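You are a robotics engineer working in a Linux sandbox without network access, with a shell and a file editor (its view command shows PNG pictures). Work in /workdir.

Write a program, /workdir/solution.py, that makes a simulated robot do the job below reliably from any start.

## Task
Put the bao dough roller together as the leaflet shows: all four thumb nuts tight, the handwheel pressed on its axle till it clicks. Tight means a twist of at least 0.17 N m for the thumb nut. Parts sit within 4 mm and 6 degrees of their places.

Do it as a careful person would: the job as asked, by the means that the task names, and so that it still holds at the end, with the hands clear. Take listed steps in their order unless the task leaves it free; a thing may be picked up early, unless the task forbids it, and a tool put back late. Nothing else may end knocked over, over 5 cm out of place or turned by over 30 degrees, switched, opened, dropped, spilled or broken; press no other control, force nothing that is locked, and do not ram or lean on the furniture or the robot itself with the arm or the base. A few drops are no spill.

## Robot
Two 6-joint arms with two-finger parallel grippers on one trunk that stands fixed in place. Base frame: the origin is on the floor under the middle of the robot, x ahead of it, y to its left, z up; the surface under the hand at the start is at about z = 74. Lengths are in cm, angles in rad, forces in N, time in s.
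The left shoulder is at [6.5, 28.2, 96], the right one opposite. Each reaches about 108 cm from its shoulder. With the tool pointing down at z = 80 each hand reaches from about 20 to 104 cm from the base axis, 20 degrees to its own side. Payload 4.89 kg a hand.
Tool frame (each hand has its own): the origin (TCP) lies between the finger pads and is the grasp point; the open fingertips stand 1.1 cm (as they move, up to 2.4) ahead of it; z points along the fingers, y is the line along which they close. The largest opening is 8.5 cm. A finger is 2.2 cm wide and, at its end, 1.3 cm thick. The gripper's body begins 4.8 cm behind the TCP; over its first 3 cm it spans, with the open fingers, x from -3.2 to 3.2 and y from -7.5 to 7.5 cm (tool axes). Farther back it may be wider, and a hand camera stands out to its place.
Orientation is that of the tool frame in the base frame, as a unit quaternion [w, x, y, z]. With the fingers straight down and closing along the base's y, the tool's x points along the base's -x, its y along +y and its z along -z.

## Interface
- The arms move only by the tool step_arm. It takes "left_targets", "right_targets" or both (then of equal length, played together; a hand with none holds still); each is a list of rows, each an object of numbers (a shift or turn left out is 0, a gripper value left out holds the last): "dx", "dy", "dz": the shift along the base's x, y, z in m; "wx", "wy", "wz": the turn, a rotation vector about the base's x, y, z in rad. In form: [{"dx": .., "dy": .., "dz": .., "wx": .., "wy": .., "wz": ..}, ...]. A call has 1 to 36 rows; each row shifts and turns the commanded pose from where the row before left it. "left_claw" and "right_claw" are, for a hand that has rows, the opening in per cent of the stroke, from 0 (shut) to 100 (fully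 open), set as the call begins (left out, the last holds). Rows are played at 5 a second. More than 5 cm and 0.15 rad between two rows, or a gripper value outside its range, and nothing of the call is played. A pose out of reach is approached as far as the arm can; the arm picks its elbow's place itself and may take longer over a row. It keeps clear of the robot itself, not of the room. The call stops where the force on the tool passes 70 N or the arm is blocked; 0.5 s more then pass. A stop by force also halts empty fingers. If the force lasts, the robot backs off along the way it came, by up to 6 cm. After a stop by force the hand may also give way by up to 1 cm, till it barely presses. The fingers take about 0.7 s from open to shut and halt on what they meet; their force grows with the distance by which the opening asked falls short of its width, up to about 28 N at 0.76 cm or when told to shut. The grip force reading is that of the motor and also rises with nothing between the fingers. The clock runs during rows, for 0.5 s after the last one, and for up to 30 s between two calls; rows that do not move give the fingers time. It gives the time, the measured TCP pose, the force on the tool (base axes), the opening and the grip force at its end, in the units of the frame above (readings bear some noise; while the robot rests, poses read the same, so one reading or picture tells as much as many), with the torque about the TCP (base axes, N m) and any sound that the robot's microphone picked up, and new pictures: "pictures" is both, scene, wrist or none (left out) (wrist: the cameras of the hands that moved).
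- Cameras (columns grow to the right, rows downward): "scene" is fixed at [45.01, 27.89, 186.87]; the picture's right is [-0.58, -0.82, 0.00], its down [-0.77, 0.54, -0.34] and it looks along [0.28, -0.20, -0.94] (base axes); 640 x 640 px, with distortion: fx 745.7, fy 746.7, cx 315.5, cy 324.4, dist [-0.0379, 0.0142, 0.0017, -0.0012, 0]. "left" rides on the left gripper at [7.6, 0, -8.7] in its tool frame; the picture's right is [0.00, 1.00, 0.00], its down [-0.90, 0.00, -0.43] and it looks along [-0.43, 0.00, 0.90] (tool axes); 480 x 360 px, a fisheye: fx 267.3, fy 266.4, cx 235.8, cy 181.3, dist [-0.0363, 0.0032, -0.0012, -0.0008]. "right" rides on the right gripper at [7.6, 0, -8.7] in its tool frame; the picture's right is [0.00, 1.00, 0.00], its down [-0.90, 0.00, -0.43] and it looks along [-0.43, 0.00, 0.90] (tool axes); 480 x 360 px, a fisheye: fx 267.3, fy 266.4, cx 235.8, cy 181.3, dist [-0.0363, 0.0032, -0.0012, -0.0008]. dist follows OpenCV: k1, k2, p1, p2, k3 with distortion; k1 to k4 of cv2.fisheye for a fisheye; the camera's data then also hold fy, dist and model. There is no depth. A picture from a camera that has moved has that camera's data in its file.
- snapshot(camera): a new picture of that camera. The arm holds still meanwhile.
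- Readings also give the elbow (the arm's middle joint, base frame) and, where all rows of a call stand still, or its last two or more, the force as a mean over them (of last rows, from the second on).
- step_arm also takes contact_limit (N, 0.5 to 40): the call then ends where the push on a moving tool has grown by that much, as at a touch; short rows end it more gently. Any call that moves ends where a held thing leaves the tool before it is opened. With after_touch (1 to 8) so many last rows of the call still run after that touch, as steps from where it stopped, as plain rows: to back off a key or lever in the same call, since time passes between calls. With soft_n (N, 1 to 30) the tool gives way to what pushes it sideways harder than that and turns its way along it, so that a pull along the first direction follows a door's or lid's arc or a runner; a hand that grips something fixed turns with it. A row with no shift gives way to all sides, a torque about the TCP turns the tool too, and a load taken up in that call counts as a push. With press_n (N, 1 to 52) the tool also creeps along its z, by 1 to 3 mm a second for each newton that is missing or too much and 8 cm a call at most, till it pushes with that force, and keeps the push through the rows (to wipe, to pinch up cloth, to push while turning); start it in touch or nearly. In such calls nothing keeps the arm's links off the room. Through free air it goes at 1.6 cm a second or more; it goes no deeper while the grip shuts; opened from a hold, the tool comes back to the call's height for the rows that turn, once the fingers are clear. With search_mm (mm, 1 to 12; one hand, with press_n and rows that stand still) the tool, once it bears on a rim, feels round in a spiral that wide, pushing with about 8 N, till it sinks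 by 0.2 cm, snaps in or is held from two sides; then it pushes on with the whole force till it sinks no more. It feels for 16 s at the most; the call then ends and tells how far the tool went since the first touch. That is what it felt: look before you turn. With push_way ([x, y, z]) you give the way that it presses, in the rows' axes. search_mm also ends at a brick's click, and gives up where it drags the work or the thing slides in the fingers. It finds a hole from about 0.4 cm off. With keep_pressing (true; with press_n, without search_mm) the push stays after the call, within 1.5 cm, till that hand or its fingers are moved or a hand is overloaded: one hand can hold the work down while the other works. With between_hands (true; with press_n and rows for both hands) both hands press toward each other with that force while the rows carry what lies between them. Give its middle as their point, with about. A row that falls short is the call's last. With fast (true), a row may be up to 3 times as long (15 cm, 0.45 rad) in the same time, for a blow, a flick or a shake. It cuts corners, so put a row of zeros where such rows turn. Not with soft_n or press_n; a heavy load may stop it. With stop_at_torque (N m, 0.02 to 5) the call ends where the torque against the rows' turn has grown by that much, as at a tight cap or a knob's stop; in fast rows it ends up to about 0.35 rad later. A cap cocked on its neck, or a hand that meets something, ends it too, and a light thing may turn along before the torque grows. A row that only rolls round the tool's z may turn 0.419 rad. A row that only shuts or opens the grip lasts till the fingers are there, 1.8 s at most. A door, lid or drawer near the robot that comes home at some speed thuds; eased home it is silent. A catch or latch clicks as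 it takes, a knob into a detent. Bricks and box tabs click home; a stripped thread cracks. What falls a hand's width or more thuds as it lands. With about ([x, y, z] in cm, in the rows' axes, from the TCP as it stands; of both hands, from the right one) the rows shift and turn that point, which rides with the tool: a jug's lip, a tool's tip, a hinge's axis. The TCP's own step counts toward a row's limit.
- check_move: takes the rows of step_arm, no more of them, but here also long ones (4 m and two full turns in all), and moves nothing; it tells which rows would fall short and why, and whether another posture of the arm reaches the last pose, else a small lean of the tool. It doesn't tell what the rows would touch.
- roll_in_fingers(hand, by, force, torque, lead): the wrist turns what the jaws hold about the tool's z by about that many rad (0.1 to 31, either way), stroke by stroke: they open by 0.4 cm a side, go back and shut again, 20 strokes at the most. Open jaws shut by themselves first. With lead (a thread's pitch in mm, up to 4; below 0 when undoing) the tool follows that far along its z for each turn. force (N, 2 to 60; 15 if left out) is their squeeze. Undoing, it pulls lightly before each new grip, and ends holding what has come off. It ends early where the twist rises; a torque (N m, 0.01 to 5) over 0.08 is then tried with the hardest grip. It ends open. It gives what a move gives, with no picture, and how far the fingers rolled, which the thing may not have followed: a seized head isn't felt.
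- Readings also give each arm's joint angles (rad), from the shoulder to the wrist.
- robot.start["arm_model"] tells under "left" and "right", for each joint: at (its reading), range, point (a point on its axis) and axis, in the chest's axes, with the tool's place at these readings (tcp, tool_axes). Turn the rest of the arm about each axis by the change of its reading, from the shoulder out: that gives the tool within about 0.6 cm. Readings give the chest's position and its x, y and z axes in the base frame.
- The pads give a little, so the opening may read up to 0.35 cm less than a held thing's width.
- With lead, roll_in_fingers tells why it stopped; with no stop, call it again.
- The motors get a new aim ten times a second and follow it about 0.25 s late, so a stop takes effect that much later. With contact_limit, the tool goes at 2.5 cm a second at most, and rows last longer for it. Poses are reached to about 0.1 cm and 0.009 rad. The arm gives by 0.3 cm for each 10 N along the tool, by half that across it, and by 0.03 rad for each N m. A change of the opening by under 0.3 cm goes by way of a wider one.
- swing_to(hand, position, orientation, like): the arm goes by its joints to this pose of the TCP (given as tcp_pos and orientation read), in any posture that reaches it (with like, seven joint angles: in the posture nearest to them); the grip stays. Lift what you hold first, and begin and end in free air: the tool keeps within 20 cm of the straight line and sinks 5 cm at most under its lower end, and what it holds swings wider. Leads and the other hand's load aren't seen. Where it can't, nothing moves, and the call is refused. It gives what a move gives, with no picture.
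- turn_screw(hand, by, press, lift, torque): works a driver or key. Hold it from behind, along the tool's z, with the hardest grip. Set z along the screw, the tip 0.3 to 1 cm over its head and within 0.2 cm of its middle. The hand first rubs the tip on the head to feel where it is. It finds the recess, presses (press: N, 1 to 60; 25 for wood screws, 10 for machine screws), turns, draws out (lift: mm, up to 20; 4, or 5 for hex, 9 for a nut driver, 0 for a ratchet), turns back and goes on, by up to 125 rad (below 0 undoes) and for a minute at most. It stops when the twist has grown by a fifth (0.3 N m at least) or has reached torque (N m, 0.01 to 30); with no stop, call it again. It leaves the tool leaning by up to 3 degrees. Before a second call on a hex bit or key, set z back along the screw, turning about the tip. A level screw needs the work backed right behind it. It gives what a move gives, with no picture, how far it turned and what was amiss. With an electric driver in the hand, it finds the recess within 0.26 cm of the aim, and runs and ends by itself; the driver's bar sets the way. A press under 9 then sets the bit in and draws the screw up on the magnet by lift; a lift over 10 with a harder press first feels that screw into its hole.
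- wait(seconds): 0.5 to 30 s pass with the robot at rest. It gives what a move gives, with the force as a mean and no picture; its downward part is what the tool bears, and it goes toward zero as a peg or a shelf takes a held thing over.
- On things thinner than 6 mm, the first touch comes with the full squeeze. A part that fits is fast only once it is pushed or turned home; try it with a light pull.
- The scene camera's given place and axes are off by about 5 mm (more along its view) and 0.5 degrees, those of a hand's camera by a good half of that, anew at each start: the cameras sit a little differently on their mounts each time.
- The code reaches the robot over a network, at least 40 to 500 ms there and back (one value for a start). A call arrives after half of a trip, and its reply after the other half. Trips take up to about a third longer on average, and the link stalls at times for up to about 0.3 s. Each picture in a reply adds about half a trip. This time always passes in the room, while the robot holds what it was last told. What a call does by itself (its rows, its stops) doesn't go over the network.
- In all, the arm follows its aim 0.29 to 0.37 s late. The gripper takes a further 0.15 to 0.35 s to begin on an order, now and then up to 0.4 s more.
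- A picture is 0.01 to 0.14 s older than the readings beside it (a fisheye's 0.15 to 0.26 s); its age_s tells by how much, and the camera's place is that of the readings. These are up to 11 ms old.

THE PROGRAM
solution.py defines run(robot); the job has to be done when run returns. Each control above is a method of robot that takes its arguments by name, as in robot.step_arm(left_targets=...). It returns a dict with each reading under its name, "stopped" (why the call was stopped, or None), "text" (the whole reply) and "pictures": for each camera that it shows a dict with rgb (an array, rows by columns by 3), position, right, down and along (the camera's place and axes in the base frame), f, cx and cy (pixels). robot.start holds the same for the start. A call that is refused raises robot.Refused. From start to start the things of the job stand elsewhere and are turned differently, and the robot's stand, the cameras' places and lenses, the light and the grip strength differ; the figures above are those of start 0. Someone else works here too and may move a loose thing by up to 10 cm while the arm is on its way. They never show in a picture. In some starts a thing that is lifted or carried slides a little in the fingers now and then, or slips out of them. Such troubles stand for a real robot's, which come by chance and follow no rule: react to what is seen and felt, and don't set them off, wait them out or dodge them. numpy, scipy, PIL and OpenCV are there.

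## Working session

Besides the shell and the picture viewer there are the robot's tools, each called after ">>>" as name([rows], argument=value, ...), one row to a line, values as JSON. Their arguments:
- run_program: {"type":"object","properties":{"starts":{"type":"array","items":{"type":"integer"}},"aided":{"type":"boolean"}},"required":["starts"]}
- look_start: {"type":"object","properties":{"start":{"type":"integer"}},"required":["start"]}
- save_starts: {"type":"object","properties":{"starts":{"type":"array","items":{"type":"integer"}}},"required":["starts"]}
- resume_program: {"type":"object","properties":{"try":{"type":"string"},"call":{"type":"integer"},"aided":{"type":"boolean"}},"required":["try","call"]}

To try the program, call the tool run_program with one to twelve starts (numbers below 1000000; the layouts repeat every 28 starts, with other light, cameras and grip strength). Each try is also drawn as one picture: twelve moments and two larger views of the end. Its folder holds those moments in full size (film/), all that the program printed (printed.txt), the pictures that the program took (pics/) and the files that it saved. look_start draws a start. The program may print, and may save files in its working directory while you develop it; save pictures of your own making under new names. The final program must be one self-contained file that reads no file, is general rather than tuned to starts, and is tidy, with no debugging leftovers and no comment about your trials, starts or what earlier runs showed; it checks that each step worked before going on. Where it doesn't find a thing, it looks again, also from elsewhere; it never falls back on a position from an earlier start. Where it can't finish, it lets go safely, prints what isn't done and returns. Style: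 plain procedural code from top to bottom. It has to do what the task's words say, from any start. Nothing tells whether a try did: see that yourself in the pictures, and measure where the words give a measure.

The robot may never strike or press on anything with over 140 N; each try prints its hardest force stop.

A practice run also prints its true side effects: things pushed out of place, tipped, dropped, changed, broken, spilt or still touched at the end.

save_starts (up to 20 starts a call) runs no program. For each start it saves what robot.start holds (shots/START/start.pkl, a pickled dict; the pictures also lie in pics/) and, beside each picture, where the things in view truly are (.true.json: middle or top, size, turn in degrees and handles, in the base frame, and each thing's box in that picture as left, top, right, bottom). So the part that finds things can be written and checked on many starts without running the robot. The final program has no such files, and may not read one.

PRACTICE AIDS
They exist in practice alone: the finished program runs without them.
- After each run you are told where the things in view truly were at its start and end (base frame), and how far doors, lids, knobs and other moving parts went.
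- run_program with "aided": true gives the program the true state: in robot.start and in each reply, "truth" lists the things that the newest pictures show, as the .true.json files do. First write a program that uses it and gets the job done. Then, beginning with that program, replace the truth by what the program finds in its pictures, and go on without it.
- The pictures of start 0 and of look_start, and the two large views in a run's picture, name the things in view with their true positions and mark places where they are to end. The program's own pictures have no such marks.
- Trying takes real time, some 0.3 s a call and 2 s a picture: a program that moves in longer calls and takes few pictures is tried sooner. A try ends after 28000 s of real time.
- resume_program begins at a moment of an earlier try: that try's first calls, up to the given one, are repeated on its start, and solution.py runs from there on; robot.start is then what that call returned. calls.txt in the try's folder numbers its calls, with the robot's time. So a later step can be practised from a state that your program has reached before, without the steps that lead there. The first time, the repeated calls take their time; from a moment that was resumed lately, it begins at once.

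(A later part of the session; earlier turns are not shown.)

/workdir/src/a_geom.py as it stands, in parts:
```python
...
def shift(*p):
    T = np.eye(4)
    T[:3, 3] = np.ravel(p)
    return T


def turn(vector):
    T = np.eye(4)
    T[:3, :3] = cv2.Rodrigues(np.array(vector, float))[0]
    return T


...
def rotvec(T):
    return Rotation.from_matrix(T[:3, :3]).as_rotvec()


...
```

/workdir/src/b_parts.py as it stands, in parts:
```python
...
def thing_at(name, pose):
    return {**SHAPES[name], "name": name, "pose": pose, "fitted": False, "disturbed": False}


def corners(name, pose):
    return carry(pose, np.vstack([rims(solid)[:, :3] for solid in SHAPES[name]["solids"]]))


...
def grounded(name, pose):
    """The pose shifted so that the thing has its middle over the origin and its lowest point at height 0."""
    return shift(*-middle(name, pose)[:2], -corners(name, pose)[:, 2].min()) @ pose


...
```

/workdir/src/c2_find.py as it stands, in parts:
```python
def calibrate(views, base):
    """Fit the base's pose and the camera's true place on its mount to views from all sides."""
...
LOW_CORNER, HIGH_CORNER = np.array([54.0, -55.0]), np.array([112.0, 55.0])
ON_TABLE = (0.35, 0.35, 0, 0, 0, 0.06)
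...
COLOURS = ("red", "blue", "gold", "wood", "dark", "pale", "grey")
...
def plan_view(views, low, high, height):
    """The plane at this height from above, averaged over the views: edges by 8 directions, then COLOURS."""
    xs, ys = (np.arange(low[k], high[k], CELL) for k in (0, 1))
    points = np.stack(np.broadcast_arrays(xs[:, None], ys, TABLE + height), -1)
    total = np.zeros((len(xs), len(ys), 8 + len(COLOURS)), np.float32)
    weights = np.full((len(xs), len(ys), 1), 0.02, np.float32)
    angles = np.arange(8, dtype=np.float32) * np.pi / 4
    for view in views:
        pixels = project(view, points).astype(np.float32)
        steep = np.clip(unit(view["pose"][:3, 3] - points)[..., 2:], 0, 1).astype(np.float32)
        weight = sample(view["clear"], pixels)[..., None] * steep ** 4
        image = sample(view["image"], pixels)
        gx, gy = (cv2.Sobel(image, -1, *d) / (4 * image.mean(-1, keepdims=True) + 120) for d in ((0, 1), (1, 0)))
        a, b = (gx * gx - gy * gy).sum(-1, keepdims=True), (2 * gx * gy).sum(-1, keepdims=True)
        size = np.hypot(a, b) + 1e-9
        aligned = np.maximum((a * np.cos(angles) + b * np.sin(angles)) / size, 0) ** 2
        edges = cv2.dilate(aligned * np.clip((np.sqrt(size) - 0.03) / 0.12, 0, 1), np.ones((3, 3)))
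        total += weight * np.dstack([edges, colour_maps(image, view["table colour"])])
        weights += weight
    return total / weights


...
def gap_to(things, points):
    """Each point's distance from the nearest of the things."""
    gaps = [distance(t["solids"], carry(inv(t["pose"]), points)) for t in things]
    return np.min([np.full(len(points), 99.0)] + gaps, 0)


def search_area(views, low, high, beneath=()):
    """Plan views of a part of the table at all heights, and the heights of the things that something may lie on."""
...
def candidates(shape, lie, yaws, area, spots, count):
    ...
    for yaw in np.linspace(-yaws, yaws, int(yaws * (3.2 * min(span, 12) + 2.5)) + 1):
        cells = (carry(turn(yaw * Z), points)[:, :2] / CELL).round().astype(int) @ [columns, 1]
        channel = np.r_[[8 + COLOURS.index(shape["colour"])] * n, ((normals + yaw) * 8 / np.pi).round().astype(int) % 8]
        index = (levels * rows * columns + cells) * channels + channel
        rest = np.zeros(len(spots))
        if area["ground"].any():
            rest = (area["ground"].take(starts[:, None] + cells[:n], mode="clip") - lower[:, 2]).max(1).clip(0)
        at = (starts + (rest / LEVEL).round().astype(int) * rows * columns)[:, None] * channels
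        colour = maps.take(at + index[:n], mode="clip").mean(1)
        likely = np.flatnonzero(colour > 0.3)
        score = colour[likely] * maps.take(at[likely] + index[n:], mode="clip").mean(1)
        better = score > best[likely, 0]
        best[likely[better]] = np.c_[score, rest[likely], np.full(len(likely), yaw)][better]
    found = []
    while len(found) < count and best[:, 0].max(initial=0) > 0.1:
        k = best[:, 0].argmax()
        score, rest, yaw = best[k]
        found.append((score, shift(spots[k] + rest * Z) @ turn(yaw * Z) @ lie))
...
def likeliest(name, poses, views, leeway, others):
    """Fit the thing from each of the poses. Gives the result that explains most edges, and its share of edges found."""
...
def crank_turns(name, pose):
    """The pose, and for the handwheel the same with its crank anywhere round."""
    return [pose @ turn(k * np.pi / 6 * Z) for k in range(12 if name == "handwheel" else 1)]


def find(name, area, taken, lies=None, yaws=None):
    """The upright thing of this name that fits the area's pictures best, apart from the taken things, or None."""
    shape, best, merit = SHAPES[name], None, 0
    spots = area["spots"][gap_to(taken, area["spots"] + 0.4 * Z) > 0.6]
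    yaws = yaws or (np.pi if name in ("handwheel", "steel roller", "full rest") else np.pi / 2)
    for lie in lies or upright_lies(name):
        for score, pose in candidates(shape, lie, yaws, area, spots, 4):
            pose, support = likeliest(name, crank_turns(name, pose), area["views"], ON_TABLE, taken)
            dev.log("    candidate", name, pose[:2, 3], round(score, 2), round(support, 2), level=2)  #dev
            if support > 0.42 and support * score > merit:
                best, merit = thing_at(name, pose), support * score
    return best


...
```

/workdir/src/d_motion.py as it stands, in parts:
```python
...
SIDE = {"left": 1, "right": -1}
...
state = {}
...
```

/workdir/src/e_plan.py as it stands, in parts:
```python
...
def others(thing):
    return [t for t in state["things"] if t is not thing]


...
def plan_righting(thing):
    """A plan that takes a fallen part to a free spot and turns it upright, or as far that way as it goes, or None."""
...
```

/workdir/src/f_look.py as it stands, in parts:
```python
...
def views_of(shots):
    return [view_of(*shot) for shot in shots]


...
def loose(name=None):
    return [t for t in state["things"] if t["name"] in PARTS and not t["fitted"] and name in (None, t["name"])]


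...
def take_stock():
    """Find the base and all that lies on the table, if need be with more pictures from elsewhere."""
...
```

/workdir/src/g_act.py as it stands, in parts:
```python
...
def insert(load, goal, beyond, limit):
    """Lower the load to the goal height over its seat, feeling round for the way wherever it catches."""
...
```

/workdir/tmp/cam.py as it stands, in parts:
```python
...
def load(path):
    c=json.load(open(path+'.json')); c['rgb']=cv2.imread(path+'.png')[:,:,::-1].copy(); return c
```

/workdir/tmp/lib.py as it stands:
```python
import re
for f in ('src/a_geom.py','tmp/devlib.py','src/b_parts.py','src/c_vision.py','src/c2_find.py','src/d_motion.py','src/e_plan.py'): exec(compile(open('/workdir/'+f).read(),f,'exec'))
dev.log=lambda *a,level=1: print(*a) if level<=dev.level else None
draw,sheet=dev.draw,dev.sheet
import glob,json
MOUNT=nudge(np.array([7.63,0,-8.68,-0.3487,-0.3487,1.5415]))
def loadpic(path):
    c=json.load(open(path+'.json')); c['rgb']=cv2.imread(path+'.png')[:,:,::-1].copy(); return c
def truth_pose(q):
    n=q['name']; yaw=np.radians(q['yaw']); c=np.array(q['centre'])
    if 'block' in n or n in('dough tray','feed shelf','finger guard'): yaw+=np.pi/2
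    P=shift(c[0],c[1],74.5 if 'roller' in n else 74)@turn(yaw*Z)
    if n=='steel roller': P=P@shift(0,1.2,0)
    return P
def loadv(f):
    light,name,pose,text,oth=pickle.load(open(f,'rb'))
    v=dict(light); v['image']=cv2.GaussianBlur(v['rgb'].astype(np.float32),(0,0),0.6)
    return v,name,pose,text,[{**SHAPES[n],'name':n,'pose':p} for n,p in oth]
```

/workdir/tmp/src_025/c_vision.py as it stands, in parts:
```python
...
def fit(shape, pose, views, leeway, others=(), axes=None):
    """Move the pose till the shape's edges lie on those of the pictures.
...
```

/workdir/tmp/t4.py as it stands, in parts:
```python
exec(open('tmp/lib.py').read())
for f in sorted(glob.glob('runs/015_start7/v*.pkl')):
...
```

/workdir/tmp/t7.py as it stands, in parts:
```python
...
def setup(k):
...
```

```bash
    support = fit(thing, pose, views[-1:], 0.2 * np.array(leeway), others(thing))[1]
    off = length(pose[:3, 3] - thing["pose"][:3, 3])
    dev.log("    sight", thing["name"], pose[:3, 3], "off", round(off, 3), "support", round(support, 2), dev.err({**thing, "pose": pose}))  #dev
    dev.overlay(views[-1], thing, pose, f"s{support:.2f} o{off:.2f}")  #dev
    if support < 0.33 or off > 1:
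        raise Trouble(f"the {thing['name']} is not where it should be")
    thing["pose"] = pose


def pick(thing, plan):
    """Close the fingers on the thing. Gives the load: the plan with the thing and its pose in the tool's frame."""
    hand, grip = plan["hand"], plan["grip"]["pose"]
    thing["disturbed"] = True
    use(hand)
    travel(hand, aloft(thing["pose"] @ grip), gap=plan["gap"])
    views = [look(hand, lifted(thing["pose"] @ grip, 6))]
    sight(thing, views)
    views.append(look(hand, thing["pose"] @ grip, step=0.6, contact_limit=6))
    sight(thing, views)
    go(hand, thing["pose"] @ grip)
    go(hand, gap=0, rest=1, gain=0)
    go(hand, rest=2, gain=0)
    dev.log("    gap", finger_gap(hand), state["reading"][hand + "_gripper_force"], state["reading"][hand + "_force"])  #dev
    if not holding(plan):
        go(hand, gap=plan["gap"], rest=1, gain=0)
        raise Trouble(f"the fingers missed the {thing['name']}")
    off = (inv(tool(hand)) @ thing["pose"] @ grip)[:3, 3]
    state["load"] = {**plan, "thing": thing, "held": shift(off * [1, 0, 1]) @ inv(grip),
                     "home": thing["pose"] if stands(thing) else plan["seat"]}
    return state["load"]


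def stands(thing):
    return thing["pose"][2, 2] > 0.9999 and thing["pose"][2, 3] < TABLE + 0.51


def holding(plan):
    return max(plan["grip"]["width"] - 0.5, 0.12) < finger_gap(plan["hand"]) < plan["grip"]["width"] + 0.4


def check_hold(load, view):
    """See how the thing sits in the fingers now: it may have slid down, sagged or fallen out."""
    hand, thing = load["hand"], load["thing"]
    if not holding(load):
        dev.log("    LOST", finger_gap(hand), [q for q in state["reading"].get("truth", []) if q["name"] == thing["name"]])  #dev
        raise Trouble(f"the {thing['name']} has slipped out")
    axes = view["tool"] @ shift(0, 0, tip_length(finger_gap(hand)) - 0.6)
    level = unit(np.cross(axes[:3, 1], Z))
    axes[:3, :3] = np.c_[level, axes[:3, 1], np.cross(level, axes[:3, 1])]
    pose, support = fit(thing, view["tool"] @ load["held"], [view], IN_HAND, (), axes)
    dev.log("    in hand", (pose - view["tool"] @ load["held"])[:3, 3], rotvec(inv(view["tool"]) @ pose @ inv(load["held"])), "support", round(support, 2), "gap", finger_gap(hand), dev.err({**thing, "pose": pose}), "prior", dev.err({**thing, "pose": view["tool"] @ load["held"]}))  #dev
    dev.overlay(view, thing, pose, f"h{support:.2f}")  #dev
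    if support > 0.3:
        load["held"] = inv(view["tool"]) @ pose


def tool_for(load, pose):
    return pose @ inv(load["held"])


def height_over(load, seat):
    return (inv(seat) @ tool(load["hand"]) @ load["held"])[2, 3]


def bring(load, pose):
    """Carry the load to this pose, no higher than it takes to pass over everything, and look at it there."""
    hand, thing = load["hand"], load["thing"]
    points = np.vstack([hand_shape(load["grip"]["width"])[1][::4], corners(thing["name"], load["held"])[::2]])
    path = [state["aim"][hand]] + way(state["aim"][hand], tool_for(load, pose), 2.5)
    heights = []
    for at in path:
        swept = carry(at, points)
        lift = LOW - swept[:, 2].min()
        while gap_to(others(thing), swept + lift * Z).min() < 1.3:
            lift += 0.7
        heights.append(at[2, 3] + lift)
    heights = maximum_filter1d([path[0][2, 3], *heights, path[-1][2, 3]], 5)[1:-1]
    heights = np.minimum(np.maximum.accumulate(heights), np.maximum.accumulate(heights[::-1])[::-1])
    raised = [lifted(at, height - at[2, 3]) for at, height in zip(path, heights)]
    go(hand, raised[0], step=0.8, contact_limit=20)
    dev.carry(load, raised)  #dev
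    check_hold(load, look(hand, *raised[1:], path[-1], step=2.8))


def release(load, wider=0.5):
    """Open the fingers and draw back. Gives a view of the thing."""
    hand = load["hand"]
    go(hand, gap=load["grip"]["width"] + wider, rest=1, gain=0)
    state["load"] = None
    go(hand, lifted(state["aim"][hand], 2), step=1)
    return look(hand, lifted(tool(hand), 4))


def set_down(load, spot):
    """Put the load down on the table. Gives a view of it."""
    bring(load, lifted(spot, 4.5))
    if not move(load["hand"], tool_for(load, lifted(spot, 1)), step=0.6, contact_limit=6):
        move(load["hand"], tool_for(load, lifted(spot, -0.5)), step=0.15, contact_limit=4)
    load["thing"]["pose"] = spot
    return release(load, load["gap"] - load["grip"]["width"])


def approach(load, pose):
    """Bring the load along its z to the pose in short stages, so that the arm's steady error is averaged out."""
    for k in range(1, 6):
        if move(load["hand"], tool_for(load, over(pose, 0.3 * (5 - k))), gain=1 / k, contact_limit=10):
            break


def lower(load, seat, height, step, limit):
    """Lower the load to this height over the seat, or till it bears on something. Gives the height reached."""
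    hand = load["hand"]
    move(hand, tool_for(load, over(seat, height)), step=step, gain=0.2, contact_limit=limit)
    dev.log("    down", (inv(seat) @ tool(hand) @ load["held"])[:3, 3], state["reading"][hand + "_force"])  #dev
    if height_over(load, seat) > height + 0.55 or not holding(load):
        check_hold(load, look(hand, gain=0))
    return height_over(load, seat)


def spiral(load, k):
    return load["seat"] @ shift(load["play"] * np.sqrt(k) * np.array([np.cos(2.4 * k), np.sin(2.4 * k), 0]))


def insert(load, goal, beyond, limit):
    """Lower the load to the goal height over its seat, feeling round for the way wherever it catches."""
    bring(load, over(load["seat"], load["entry"] + 2))
    approach(load, over(load["seat"], load["entry"] + 0.3))
    for k in range(12):
        height = lower(load, spiral(load, k), goal - beyond, 0.15, limit)
        if height < goal + load["snug"]:
            return
        move(load["hand"], tool_for(load, over(spiral(load, k + 1), height + 0.5)), step=0.3, contact_limit=15)
    raise Trouble(f"the {load['name']} does not go in")


def check_seat(thing, seat, views):
    thing["pose"] = seat
    sight(thing, views, IN_SEAT)
    points = thing["edges"][:, :3]
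    off = carry(inv(seat) @ thing["pose"], points) - points
    dev.log("    seated", (inv(seat) @ thing["pose"])[:3, 3], np.degrees(rotvec(inv(seat) @ thing["pose"])), "top", off[:, 2].max().round(2), "side", length(off[:, :2]).max().round(2))  #dev
    return off[:, 2].max() < 0.36 and length(off[:, :2]).max() < 0.55


def put(load):
    """Thread the thing onto its studs or pins, or lay it into its bed, and see that it sits."""
    hand = load["hand"]
    insert(load, load["drop"], 0.1 if load["drop"] else 0.25, 10)
    load["thing"]["pose"] = load["seat"]
    views = [release(load), look(hand, aloft(tool(hand)), aloft(tool(hand)) @ shift(0, 7, 0))]
    if not check_seat(load["thing"], load["seat"], views):
        raise Trouble(f"the {load['name']} does not sit right")


def screw(load):
    """Set the nut on its stud and run it down till the twist twice rises to the torque asked for."""
    hand, thing, seat = load["hand"], load["thing"], load["seat"]
    if not begun(thing, load):
        insert(load, THREAD_START, 0.25, 6)
    tight = 0
    for _ in range(9):
        thing["pose"] = over(seat, max(height_over(load, seat), 0))
        state["load"] = None
        reading = order("roll_in_fingers", hand=hand, by=12.5, force=15, torque=TIGHT, lead=PITCH)
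        dev.text(height_over(load, seat), yaw_and_lean(tool(hand))[0], yaw_and_lean(state["aim"][hand])[0])  #dev
        tight = tight + 1 if "rose to the torque" in (reading["stopped"] or "") else 0
        state["aim"][hand] = tool(hand)
        sight(thing, [look(hand, gain=0)], ON_STUD)
        height = (inv(seat) @ thing["pose"])[2, 3]
        if tight == 2:
            break
        load["held"] = inv(load["grip"]["pose"])
        go(hand, tool_for(load, over(seat, max(height, 0.1))), step=0.2, contact_limit=8)
    if tight < 2 or height > THREAD_START:
        raise Trouble("the thumb nut does not run down")
    go(hand, lifted(state["aim"][hand], 3), step=1)


def press(load):
    """Push the handwheel onto the axle till it clicks, try it with a light pull, and leave the roller centred."""
    hand, seat, clear = load["hand"], load["seat"], load["entry"] + 2.2
    outward = seat[:3, 2]
    if not begun(load["thing"], load):
        bring(load, over(seat, clear))
        approach(load, over(seat, load["entry"] + 0.6))
    for k in range(4):
        lower(load, spiral(load, k), 0.1, 0.1, 6)
        order("step_arm", **{hand + "_targets": [{"dx": 0}] * 10}, press_n=25, search_mm=4, push_way=(-outward).tolist())
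        dev.text(height_over(load, seat), list(state["reading"]))  #dev
        state["aim"][hand] = tool(hand)
        stopped = move(hand, shift(1.6 * outward) @ tool(hand), step=0.06, contact_limit=4)
        dev.text(height_over(load, seat))  #dev
        if stopped and state["clicked"] and holding(load):
            go(hand, shift(-0.3 * outward) @ tool(hand), step=0.1)
            go(hand, gap=7, rest=1, gain=0)
            state["load"] = None
            look(hand, tool(hand) @ shift(0, 0, -6), step=1)  #dev
            return go(hand, tool(hand) @ shift(0, 0, -6), step=1)
        check_hold(load, look(hand, gain=0))
    move(hand, tool_for(load, over(seat, clear)), step=0.3, contact_limit=10)
    raise Trouble("the handwheel does not click on")


# ---------------------------------------------------------------- the job

def let_go():
    """Put down what a hand still holds, and raise both hands."""
    load = state["load"]
    if load:
        hand = load["hand"]
        move(hand, rest=4, gain=0)
        load["thing"]["pose"] = tool(hand) @ load["held"]
        if holding(load):
            try:
                set_down(load, load["home"])
            except Trouble as trouble:
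                print(trouble)
                load["thing"]["pose"] = tool(hand) @ load["held"]
                move(hand, gap=load["gap"], rest=1, gain=0)
    state["load"] = None
    for hand in SIDE:
        if tool(hand)[2, 3] < HIGH - 1:
            move(hand, aloft(tool(hand)), step=1, contact_limit=15)


def begun(thing, step):
    """Whether the thing is already in line with its seat and no higher than its entry."""
    off = inv(step["seats"][0]) @ thing["pose"]
    return length(off[:2, 3]) < 0.5 and off[2, 2] > 0.98 and off[2, 3] < step["entry"] + 0.2


def set_upright(thing):
    """Stand a fallen part up on the table, in several turns if need be. Gives it as it was found again."""
    for _ in range(4):
        if stands(thing):
            return thing
        plan = plan_righting(thing)
        dev.plan("righting", plan)  #dev
        if plan is None:
            raise Trouble(f"there is no way to take the fallen {thing['name']}")
        set_down(pick(thing, plan), plan["seat"])
        state["things"] = others(thing)
        hunt(thing["name"], plan["seat"])
        if thing["name"] in missing():
            raise Trouble(f"the {thing['name']} is not to be seen")
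        thing = state["things"][-1]
    raise Trouble(f"the {thing['name']} does not stand up")


def stage(thing, step, obstacles):
    """Move the thing to a spot from which it can go straight to its seat."""
    plan = plan_halfway(thing, endings(thing, step), obstacles)
    dev.plan("halfway", plan)  #dev
    if plan is None:
        raise Trouble(f"there is no way to take the {thing['name']}")
    sight(thing, [set_down(pick(thing, plan), plan["seat"])])
    thing["disturbed"] = False


def make_room(steps):
    """Move the parts that could no longer be taken once the roller stands."""
    finished = [thing_at(step["name"], step["seats"][0]) for step in steps[:-1]]
    for step in {step["name"]: step for step in steps[2:]}.values():
        for thing in loose(step["name"]):
            thing = set_upright(thing)
            if not next(takes(thing["pose"], any_grip(thing), [state["things"][0]] + finished), None):
                dev.log("MAKE ROOM", thing["name"])  #dev
                stage(thing, step, finished)


def fit_part(step):
    name, seat = step["name"], step["seats"][0]
    work = {"thumb nut": screw, "handwheel": press}.get(name, put)
    if not loose(name):
        raise Trouble(f"no {name} is to be seen")
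    thing = min(loose(name), key=lambda t: length(t["pose"][:3, 3] - seat[:3, 3]) + 100 * stands(t))
    dev.log("STEP", name, thing["pose"][:3, 3])  #dev
    if begun(thing, step) and work is put:
        found = thing["pose"]
        if check_seat(thing, seat, views_round(middle(name, seat), 9)):
            return thing.update(pose=seat, fitted=True)
        thing["pose"] = found
    finishes = endings(thing, step)
    if begun(thing, step) and work is not put:
        thing["pose"] = over(seat, (inv(seat) @ thing["pose"])[2, 3])
    else:
        thing = set_upright(thing)
        if not next(takes(thing["pose"], finishes, others(thing)), None):
            stage(thing, step, [])
    plan = next(takes(thing["pose"], finishes, others(thing)), None)
    dev.plan("direct", plan)  #dev
    if plan is None:
        raise Trouble(f"there is no way to take the {name}")
    work(pick(thing, plan))
    thing.update(pose=plan["seat"], fitted=True)


def persist(action, *arguments):
    """Try an action; where it fails, let go, look round and try again. Tells whether it worked."""
    for attempt in range(7):
        try:
            if attempt:
                let_go()
                look_again()
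            action(*arguments)
            return True
        except Trouble as trouble:
            print(trouble)
            dev.log("TROUBLE", trouble)  #dev
    return False


def run(robot):
    state.update(robot=robot, reading=robot.start, aim={}, mount={}, things=[], load=None, clicked=False)
    for hand in SIDE:
        state["aim"][hand] = tool(hand)
        state["mount"][hand] = MOUNT
    to_do = steps(np.eye(4))
    try:
        take_stock()
        to_do = steps(state["base"])
        persist(make_room, to_do)
        to_do = dev.select(to_do)  #dev
        while to_do and persist(fit_part, to_do[0]):
            to_do.pop(0)
        let_go()
        for hand in SIDE:
            park(hand)
    except Trouble as trouble:
        print(trouble)
        let_go()
    print("Not fitted: " + ", ".join(step["name"] for step in to_do) if to_do else "The roller is put together.")
E
python3 - <<'E'
def sub(f,a,b):
    s=open(f).read(); assert a in s,(f,a); open(f,'w').write(s.replace(a,b,1))
sub('/workdir/src/a_geom.py','from scipy.spatial','from scipy.ndimage import maximum_filter1d\nfrom scipy.spatial')
sub('/workdir/src/d_motion.py','''    dev.n += 1  #dev
''','''    dev.n += 1  #dev
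    state["clicked"] |= any(sound in str(state["reading"].get("heard")) for sound in ("snap", "click"))
''')
s=open('/workdir/tmp/devlib.py').read()
i=s.index('dev.k = 0'); j=s.index('dev.lead')
s=s[:i]+s[j:]
s=s.replace('dev.lead = 2.0\n','')
s=s.replace('''"seat", p["seat"][:3, 3])''','''"seat", p["seat"][:3, 3], "up", p["seat"][2, :3], "cost", round(p["cost"], 2))''')
s+='''
dev.select = lambda steps: steps[:dev.last]
dev.carry = lambda load, path: dev.log("    carry", len(path), "heights", np.array([corners(load["thing"]["name"], p @ load["held"])[:, 2].min() - TABLE for p in path[::3]]).round(0))
def _keep_hunt(name, last, guesses, spot, reach, views):
    light = [{k: v for k, v in view.items() if k not in ("image", "clear")} for view in views]
    for l, v in zip(light, views): l["clear"] = v["clear"].astype(np.uint8)
    pickle.dump((name, last, guesses, spot, reach, light, [(t["name"], t["pose"], t["fitted"]) for t in state["things"]], state["reading"].get("truth")), open(f"h{dev.n:04d}.pkl", "wb"))
dev.keep_hunt = _keep_hunt
'''
s=s.replace('''    pickle.dump((light, shape["name"], pose, text''','''    if dev.keep: pickle.dump((light, shape["name"], pose, text''').replace("dev.views = []","dev.keep = True")
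s=s.replace('''    t = state.get("reading"''','''    if level > dev.level: return
    t = state.get("reading"''')
open('/workdir/tmp/devlib.py','w').write(s)
sub('/workdir/src/f_look.py','''    view = make_view(reading["pictures"][hand], tool(hand, reading), state["mount"][hand], reading[hand + "_finger_gap"])
    dev.views.append((dev.n, hand, view))  #dev
    return view
''','''    return make_view(reading["pictures"][hand], tool(hand, reading), state["mount"][hand], reading[hand + "_finger_gap"])
''')
sub('/workdir/tmp/build.py','''RESUME={opt.get('resume')!r}\\n''','')
E
python3 tmp/build.py; cat tmp/t7.py; cat tmp/t3.py | head -40; df -h /workdir | tail -1; free -g
```

```text
1571 lines
import sys; sys.path.insert(0,'tmp')
from lib import *
import pickle,time
L=pickle.load(open('tmp/layouts.pkl','rb'))
def setup(k):
    bx,by,T=L[k]
    base=shift(74.5 if bx<77.5 else 79.5,by,74)
    things=[{**SHAPES['base'],'name':'base','pose':base},{**SHAPES['leaflet'],'name':'leaflet','pose':base@shift(28.5,0,0)@turn(-np.pi/3*Y)}]
    for q in T:
        if q['name'] in SHAPES: things.append({**SHAPES[q['name']],'name':q['name'],'pose':truth_pose(q),'fitted':False})
    w=[t for t in things if t['name']=='wooden roller'][0]['pose']
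    things.append({**SHAPES['rest'],'name':'rest','pose':w@shift(3.3,0,-0.5)})
    state.update(things=things,base=base)
    return base,things
if __name__=='__main__':
  for k in map(int,sys.argv[1:]):
    base,things=setup(k); out=[]; t0=time.time()
    S=steps(base); fin=[thing_at(s['name'],s['seats'][0]) for s in S[:-1]]
    for step in S[2:]:
        for thing in [t for t in things if t['name']==step['name']]:
            if not next(takes(thing['pose'],any_grip(thing),[things[0]]+fin),None):
                t1=time.time(); h=plan_halfway(thing,endings(thing,step),fin); out.append(f"EARLY {thing['name']} {thing['pose'][:2,3]} {h and h['seat'][:2,3]} {time.time()-t1:.0f}s")
                if h: thing['pose']=h['seat']
    for step in S:
        loose=[t for t in things if t['name']==step['name'] and not t['fitted']]
        if not loose: out.append('MISSING '+step['name']); continue
        thing=min(loose,key=lambda t: length(t['pose'][:3,3]-step['seats'][0][:3,3]))
        t1=time.time()
        F=endings(thing,step); p=next(takes(thing['pose'],F,others(thing)),None)
        if p is None:
            h=plan_halfway(thing,F,[])
            if h is None: out.append(f"NONE {step['name']} {thing['pose'][:2,3]} {rotvec(thing['pose'])[2]:.2f} base {base[:2,3]} F{len(F)}"); thing['pose']=step['seats'][0]; thing['fitted']=True; continue
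            thing['pose']=h['seat']; p=next(takes(thing['pose'],F,others(thing)),None)
            out.append(f"{step['name'].split()[0]}({h['hand'][0]}{round(np.degrees(h['grip']['tilt']))}>{p['hand'][0]} {time.time()-t1:.0f}s)")
        thing['pose']=p['seat']; thing['fitted']=True
    print(k,f'{time.time()-t0:.0f}s',*out,flush=True)
for f in ('src/a_geom.py','src/b_parts.py','src/c_vision.py','src/c2_find.py','tmp/dev.py'): exec(open('/workdir/'+f).read())
LOW,HIGH=np.array([52.,-56]),np.array([112.,56])
for s in sys.argv[1:]:
    truth,log=pickle.load(open(f'runs/009_start{s}/survey.pkl','rb'))
    t=time.time()
    V=[viewof(r,h) for h,r in log]
    b=candidates(SHAPES['base'],np.eye(4),V[:4],LOW,HIGH,{},1)[0]
    print(s,'base',b[:2,3],rotvec(b)[2].round(3),round(time.time()-t,1))
    mounts={}
    for h,vs in (('left',V[:7]),('right',V[7:])):
        B,c,sup=calibrate(vs,b); mounts[h]=MOUNT@c
        print('  ',h,B[:3,3],rotvec(B)[2].round(4),c[:3,3],rotvec(c)*100,round(sup,2),round(time.time()-t,1))
    V=[viewof(r,h,mounts[h]) for h,r in log]
    pickle.dump((truth,V,B),open(f'tmp/views{s}.pkl','wb'))
/dev/vda        252G  2.7G   79G   4% /
               total        used        free      shared  buff/cache   available
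Mem:               3           0           3           0           0           3
Swap:              0           0           0
```

```bash
cd /workdir; python3 - <<'E'
def sub(f,a,b):
    s=open(f).read(); assert a in s,(f,a); open(f,'w').write(s.replace(a,b,1))
f='src/c2_find.py'
sub(f,"    return total / weights\n","    return (250 * total / weights).astype(np.uint8)\n")
sub(f,'''then COLOURS."""''','''then COLOURS; 0 to 250."""''')
sub(f,'''colour = maps.take(at + index[:n], mode="clip").mean(1)''','''colour = maps.take(at + index[:n], mode="clip").mean(1) / 250''')
sub(f,'''mode="clip").mean(1)
        better''','''mode="clip").mean(1) / 250
        better''')
s=open('tmp/lib.py').read().replace("'src/e_plan.py')","'src/e_plan.py','src/f_look.py','src/g_act.py')")
open('tmp/lib.py','w').write(s)
E
cat > tmp/t8.py <<'E'
import sys; sys.path.insert(0,'tmp')
from lib import *
import lib,pickle,time
for s in sys.argv[1:]:
    truth,log=pickle.load(open(f'runs/009_start{s}/survey.pkl','rb'))
    t=time.time()
    state.update(mount={h:MOUNT for h in SIDE},things=[],reading={'truth':truth})
    shots=log[:4]+log[7:11]
    base=find('base',search_area(views_of(shots),LOW_CORNER,HIGH_CORNER),[],yaws=0.6)
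    print('base',round(time.time()-t))
    for h,l in (('left',log[:7]),('right',log[7:])):
        base['pose'],c,sup=calibrate(views_of(l),base['pose']); state['mount'][h]=MOUNT@c
    state['base']=base['pose']; state['things'].append(base)
    lib.find_base=lambda: shots
    take_stock()
    w=[q for q in truth if q['name']=='handwheel'][0]; print(s,'time',round(time.time()-t),'wheel yaw',np.degrees(rotvec(loose('handwheel')[0]['pose'])[2]),w)
E
python3 tmp/t8.py 3 13 2>&1 | cut -c1-300 & python3 tmp/t8.py 22 2>&1 | tail -3 | cut -c1-300; wait
```

```text
found thumb nut [ 99.454 -27.4    74.   ] err [0.05 0.   0.  ] tilt 0
found thumb nut [ 79.086 -20.183  74.   ] err [0.09 0.02 0.  ] tilt 0
22 time 72 wheel yaw 177.41573161855897 {'name': 'handwheel', 'centre': [93.7, 1.4, 76.1], 'size': [5.6, 5.6, 4.2], 'yaw': 176.0, 'tilt': 0, 'foot_top_z': [74.0, 78.2]}
base 16
stands True True
found finger guard [ 90.802 -30.466  74.   ] err [0.1  0.03 0.  ] tilt 0
found feed shelf [91.723 15.572 74.   ] err [0.02 0.07 0.  ] tilt 0
found dough tray [98.996 -6.537 74.   ] err [-0.   -0.04 -0.  ] tilt 0
found handwheel [100.56  -41.558  74.   ] err [ 0.16 -0.06 -0.  ] tilt 0
found brass block [72.573 27.593 74.   ] err [-0.03 -0.01  0.  ] tilt 0
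found white block [66.954  8.426 74.   ] err [0.05 0.03 0.  ] tilt 0
found black block [63.867 29.452 74.   ] err [-0.03  0.05  0.  ] tilt 0
found brass block [82.685 27.393 74.   ] err [-0.02  0.09  0.  ] tilt 0
found white block [70.398 16.07  74.   ] err [-0.   -0.03  0.  ] tilt 0
found black block [73.388  7.999 74.   ] err [-0.01 -0.    0.  ] tilt 0
found thumb nut [ 90.464 -38.913  74.   ] err [ 0.06 -0.01  0.  ] tilt 0
found thumb nut [ 97.16  -20.869  74.   ] err [ 0.06 -0.07  0.  ] tilt 0
found thumb nut [ 64.195 -17.511  74.   ] err [-0.01 -0.01  0.  ] tilt 0
found thumb nut [80.159  4.646 74.   ] err [0.06 0.05 0.  ] tilt 0
3 time 70 wheel yaw -118.74642072920874 {'name': 'handwheel', 'centre': [100.4, -41.5, 76.1], 'size': [5.6, 5.6, 4.2], 'yaw': -109.0, 'tilt': 0, 'foot_top_z': [74.0, 78.2]}
base 13
stands True True
found finger guard [ 81.546 -28.729  74.   ] err [-0.05 -0.03  0.  ] tilt 0
found feed shelf [92.232 27.745 74.   ] err [ 0.03 -0.05 -0.  ] tilt 0
found dough tray [93.833 10.035 74.   ] err [-0.07 -0.06 -0.  ] tilt 0
found handwheel [ 93.859 -28.356  74.   ] err [-0.04 -0.06  0.  ] tilt 0
found brass block [61.138 11.169 74.   ] err [ 0.04 -0.03  0.  ] tilt 0
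found white block [61.622 -3.493 74.   ] err [0.02 0.01 0.  ] tilt 0
found black block [67.421 22.513 74.   ] err [0.02 0.01 0.  ] tilt 0
found brass block [77.731 18.332 74.   ] err [0.03 0.03 0.  ] tilt 0
found white block [71.974 37.055 74.   ] err [-0.03  0.06  0.  ] tilt 0
found black block [68.131 29.212 74.   ] err [0.03 0.01 0.  ] tilt 0
found thumb nut [ 65.649 -16.59   74.   ] err [0.05 0.01 0.  ] tilt 0
found thumb nut [73.955 12.15  74.   ] err [-0.04 -0.05  0.  ] tilt 0
found thumb nut [ 58.526 -11.804  74.   ] err [-0.07 -0.    0.  ] tilt 0
found thumb nut [105.234 -35.18   74.   ] err [ 0.03 -0.08  0.  ] tilt 0
13 time 56 wheel yaw 33.72665721613813 {'name': 'handwheel', 'centre': [93.9, -28.3, 76.1], 'size': [5.6, 5.6, 4.2], 'yaw': 35.0, 'tilt': 0, 'foot_top_z': [74.0, 78.2]}
```

```bash
cd /workdir; python3 - <<'E'
def sub(f,a,b):
    s=open(f).read(); assert a in s,(f,a); open(f,'w').write(s.replace(a,b,1))
f='src/c2_find.py'
sub(f,'''            pose, support = likeliest(name, crank_turns(name, pose), area["views"], ON_TABLE, taken)
''','''            pose, support = fit(shape, pose, area["views"], ON_TABLE, taken)
''')
sub(f,'''                best, merit = thing_at(name, pose), support * score
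    return best
''','''                best, merit = pose, support * score
    if best is None:
        return None
    return thing_at(name, likeliest(name, crank_turns(name, best), area["views"], ON_TABLE, taken)[0])
''')
E
cat > tmp/t9.py <<'E'
import sys; sys.path.insert(0,'tmp')
from t7 import *
rng=np.random.default_rng(int(sys.argv[1]))
cases=[('dough tray',180,0),('dough tray',90,1),('dough tray',15,0),('feed shelf',180,0),('feed shelf',90,1),('brass block',90,0),('brass block',180,0),('brass block',90,1),('white block',90,0),('black block',90,0),('black block',180,0),('finger guard',180,0),('finger guard',150,1),('finger guard',164,0),('thumb nut',90,0),('handwheel',151,1),('handwheel',-151,1),('handwheel',90,1),('steel roller',10,0)]
for name,deg,ax in cases:
    base,things=setup(int(sys.argv[1]))
    t=[t for t in things if t['name']==name][0]
    for _ in range(200):
        p=shift(rng.uniform(62,92),rng.uniform(-30,30),74)@turn(rng.uniform(-3,3)*Z)@grounded(name,turn(np.radians(deg)*np.eye(3)[ax]))
        if gap_to(others(t),corners(name,p)).min()>1: break
    t['pose']=p; t0=time.time()
    h=plan_righting(t)
    if h is None: print(name,deg,ax,p[:2,3],'NONE',round(time.time()-t0)); continue
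    print(name,deg,ax,p[:2,3].round(),h['hand'],'w',h['grip']['width'],'depth',round(1.2-h['grip']['cost'],1),'pick tilt',round(np.degrees(np.arccos(-(p@h['grip']['pose'])[2,2]))),'put tilt',round(np.degrees(np.arccos(-(h['seat']@h['grip']['pose'])[2,2]))),'left',round(np.degrees(np.arccos(min(1,h['seat'][2,2])))),'at',h['seat'][:2,3].round(),f'{time.time()-t0:.0f}s',flush=True)
E
python3 tmp/t9.py 7 > tmp/o1.txt 2>&1 & python3 tmp/t9.py 3 > tmp/o2.txt 2>&1; wait; cat tmp/o1.txt tmp/o2.txt
```

```text
dough tray 180 0 [87. 27.] left w 6.6 depth 0.3 pick tilt 26 put tilt 69 left 85 at [68. 45.] 4s
dough tray 90 1 [ 90.248 -21.521] NONE 0
dough tray 15 0 [62. 15.] left w 6.6 depth 1.2 pick tilt 1 put tilt 14 left 0 at [67. 44.] 9s
feed shelf 180 0 [65. 14.] left w 7.2 depth 0.7 pick tilt 47 put tilt 69 left 64 at [68. 45.] 16s
feed shelf 90 1 [66.881 17.21 ] NONE 1
brass block 90 0 [83. 29.] left w 6.6 depth 0.3 pick tilt 27 put tilt 63 left 0 at [69. 40.] 2s
brass block 180 0 [ 81. -19.] right w 1.6 depth 0.3 pick tilt 47 put tilt 65 left 68 at [ 68. -41.] 6s
brass block 90 1 [77. 14.] left w 1.6 depth 1.2 pick tilt 8 put tilt 59 left 39 at [70. 39.] 4s
white block 90 0 [88. 27.] left w 6.6 depth 0.3 pick tilt 20 put tilt 69 left 1 at [67. 44.] 2s
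black block 90 0 [66. 14.] left w 6.6 depth 0.3 pick tilt 27 put tilt 63 left 0 at [67. 44.] 2s
black block 180 0 [ 90. -23.] right w 1.6 depth 0.3 pick tilt 47 put tilt 69 left 64 at [ 70. -39.] 7s
finger guard 180 0 [68. 14.] left w 6.6 depth 0.7 pick tilt 40 put tilt 69 left 71 at [67. 44.] 6s
finger guard 150 1 [ 86.054 -26.059] NONE 0
finger guard 164 0 [ 83. -29.] right w 6.6 depth 1.2 pick tilt 52 put tilt 69 left 43 at [ 81. -34.] 4s
thumb nut 90 0 [90. 24.] left w 2.2 depth 0.3 pick tilt 1 put tilt 46 left 45 at [67. 44.] 1s
handwheel 151 1 [ 81. -24.] right w 5.6 depth 1.2 pick tilt 53 put tilt 65 left 33 at [ 70. -39.] 6s
handwheel -151 1 [66. 12.] left w 5.6 depth 1.2 pick tilt 39 put tilt 69 left 43 at [67. 44.] 3s
handwheel 90 1 [ 79. -23.] right w 5.6 depth 1.2 pick tilt 13 put tilt 62 left 15 at [ 69. -40.] 2s
steel roller 10 0 [92. 26.] left w 3.6 depth 1.2 pick tilt 3 put tilt 7 left 0 at [68. 44.] 0s
dough tray 180 0 [89.  5.] left w 6.6 depth 0.3 pick tilt 33 put tilt 69 left 78 at [89. 39.] 4s
dough tray 90 1 [81.452 19.676] NONE 0
dough tray 15 0 [81.  6.] left w 6.6 depth 1.2 pick tilt 1 put tilt 14 left 0 at [85. 40.] 8s
feed shelf 180 0 [86. 17.] left w 7.2 depth 1.2 pick tilt 19 put tilt 69 left 92 at [91. 15.] 15s
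feed shelf 90 1 [ 73.343 -23.942] NONE 1
brass block 90 0 [78.918 11.189] NONE 3
brass block 180 0 [82. 10.] left w 1.6 depth 0.7 pick tilt 33 put tilt 69 left 78 at [85. 41.] 5s
brass block 90 1 [64. -1.] left w 1.6 depth 1.2 pick tilt 34 put tilt 49 left 7 at [75. 40.] 4s
white block 90 0 [88.  4.] left w 6.6 depth 0.3 pick tilt 8 put tilt 49 left 49 at [85. 40.] 1s
black block 90 0 [68.  2.] right w 6.6 depth 0.3 pick tilt 27 put tilt 63 left 0 at [61.  0.] 2s
black block 180 0 [88.  4.] left w 1.6 depth 0.3 pick tilt 47 put tilt 65 left 68 at [89. 41.] 6s
finger guard 180 0 [ 92. -29.] right w 6.6 depth 1.2 pick tilt 33 put tilt 69 left 78 at [ 91. -30.] 7s
finger guard 150 1 [ 63.277 -22.072] NONE 0
finger guard 164 0 [64. -6.] right w 6.6 depth 1.2 pick tilt 31 put tilt 69 left 64 at [61. -6.] 4s
thumb nut 90 0 [66. -2.] left w 2.2 depth -0.1 pick tilt 41 put tilt 42 left 7 at [79. 42.] 1s
handwheel 151 1 [91.  1.] left w 5.6 depth 1.2 pick tilt 53 put tilt 65 left 33 at [91. 39.] 5s
handwheel -151 1 [78. 18.] left w 5.6 depth 1.2 pick tilt 32 put tilt 69 left 50 at [85. 41.] 3s
handwheel 90 1 [85.  5.] left w 5.6 depth 1.2 pick tilt 1 put tilt 49 left 42 at [84. 40.] 3s
steel roller 10 0 [ 72. -14.] right w 3.6 depth 0.7 pick tilt 4 put tilt 14 left 0 at [61. -9.] 1s
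```

```bash
cd /workdir; python3 - <<'E'
import glob,json,collections,numpy as np
R=collections.defaultdict(list)
for f in sorted(glob.glob('shots/*/pics/*scene*.true.json')):
    T=json.load(open(f))
    T=T if isinstance(T,list) else T.get('things',T)
    for q in T:
        R[q['name']].append(q.get('centre',q.get('top'))+q['size'])
for n,v in R.items():
    v=np.array(v); print(n,len(v),'x',v[:,0].min(),v[:,0].max(),'|y|',abs(v[:,1]).min(),abs(v[:,1]).max(),'size',v[:,3:].max(0))
E
python3 - <<'E'
import cv2,numpy as np,glob
fs=[glob.glob(f'/workdir/shots/{k}/pics/*scene.png')[0] for k in (1,4,8,11,19,26)]
ims=[cv2.imread(f) for f in fs]
cv2.imwrite('/workdir/tmp/a.png',np.vstack([np.hstack(ims[:3]),np.hstack(ims[3:])]))
E
```

```text
brass block 56 x 58.1 95.5 |y| 3.4 44.2 size [1.6 6.6 2.6]
white block 56 x 57.5 96.8 |y| 0.8 46.0 size [1.6 6.6 4. ]
black block 56 x 58.9 99.0 |y| 3.3 50.5 size [1.6 6.6 2.4]
wooden roller 28 x 60.1 70.0 |y| 10.8 36.2 size [ 3.6  3.6 16.4]
steel roller 28 x 66.5 76.4 |y| 12.6 38.8 size [ 3.6  3.6 18.8]
finger guard 28 x 75.1 107.0 |y| 15.0 38.8 size [16.   6.6  2. ]
feed shelf 28 x 76.9 99.6 |y| 15.5 45.9 size [12.   7.2  2. ]
dough tray 28 x 81.2 102.1 |y| 0.3 34.6 size [11.   6.6  2.2]
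thumb nut 112 x 58.2 105.2 |y| 0.5 38.9 size [2.2 2.1 1.4]
handwheel 28 x 79.4 105.3 |y| 1.4 50.7 size [5.6 5.6 4.2]
```

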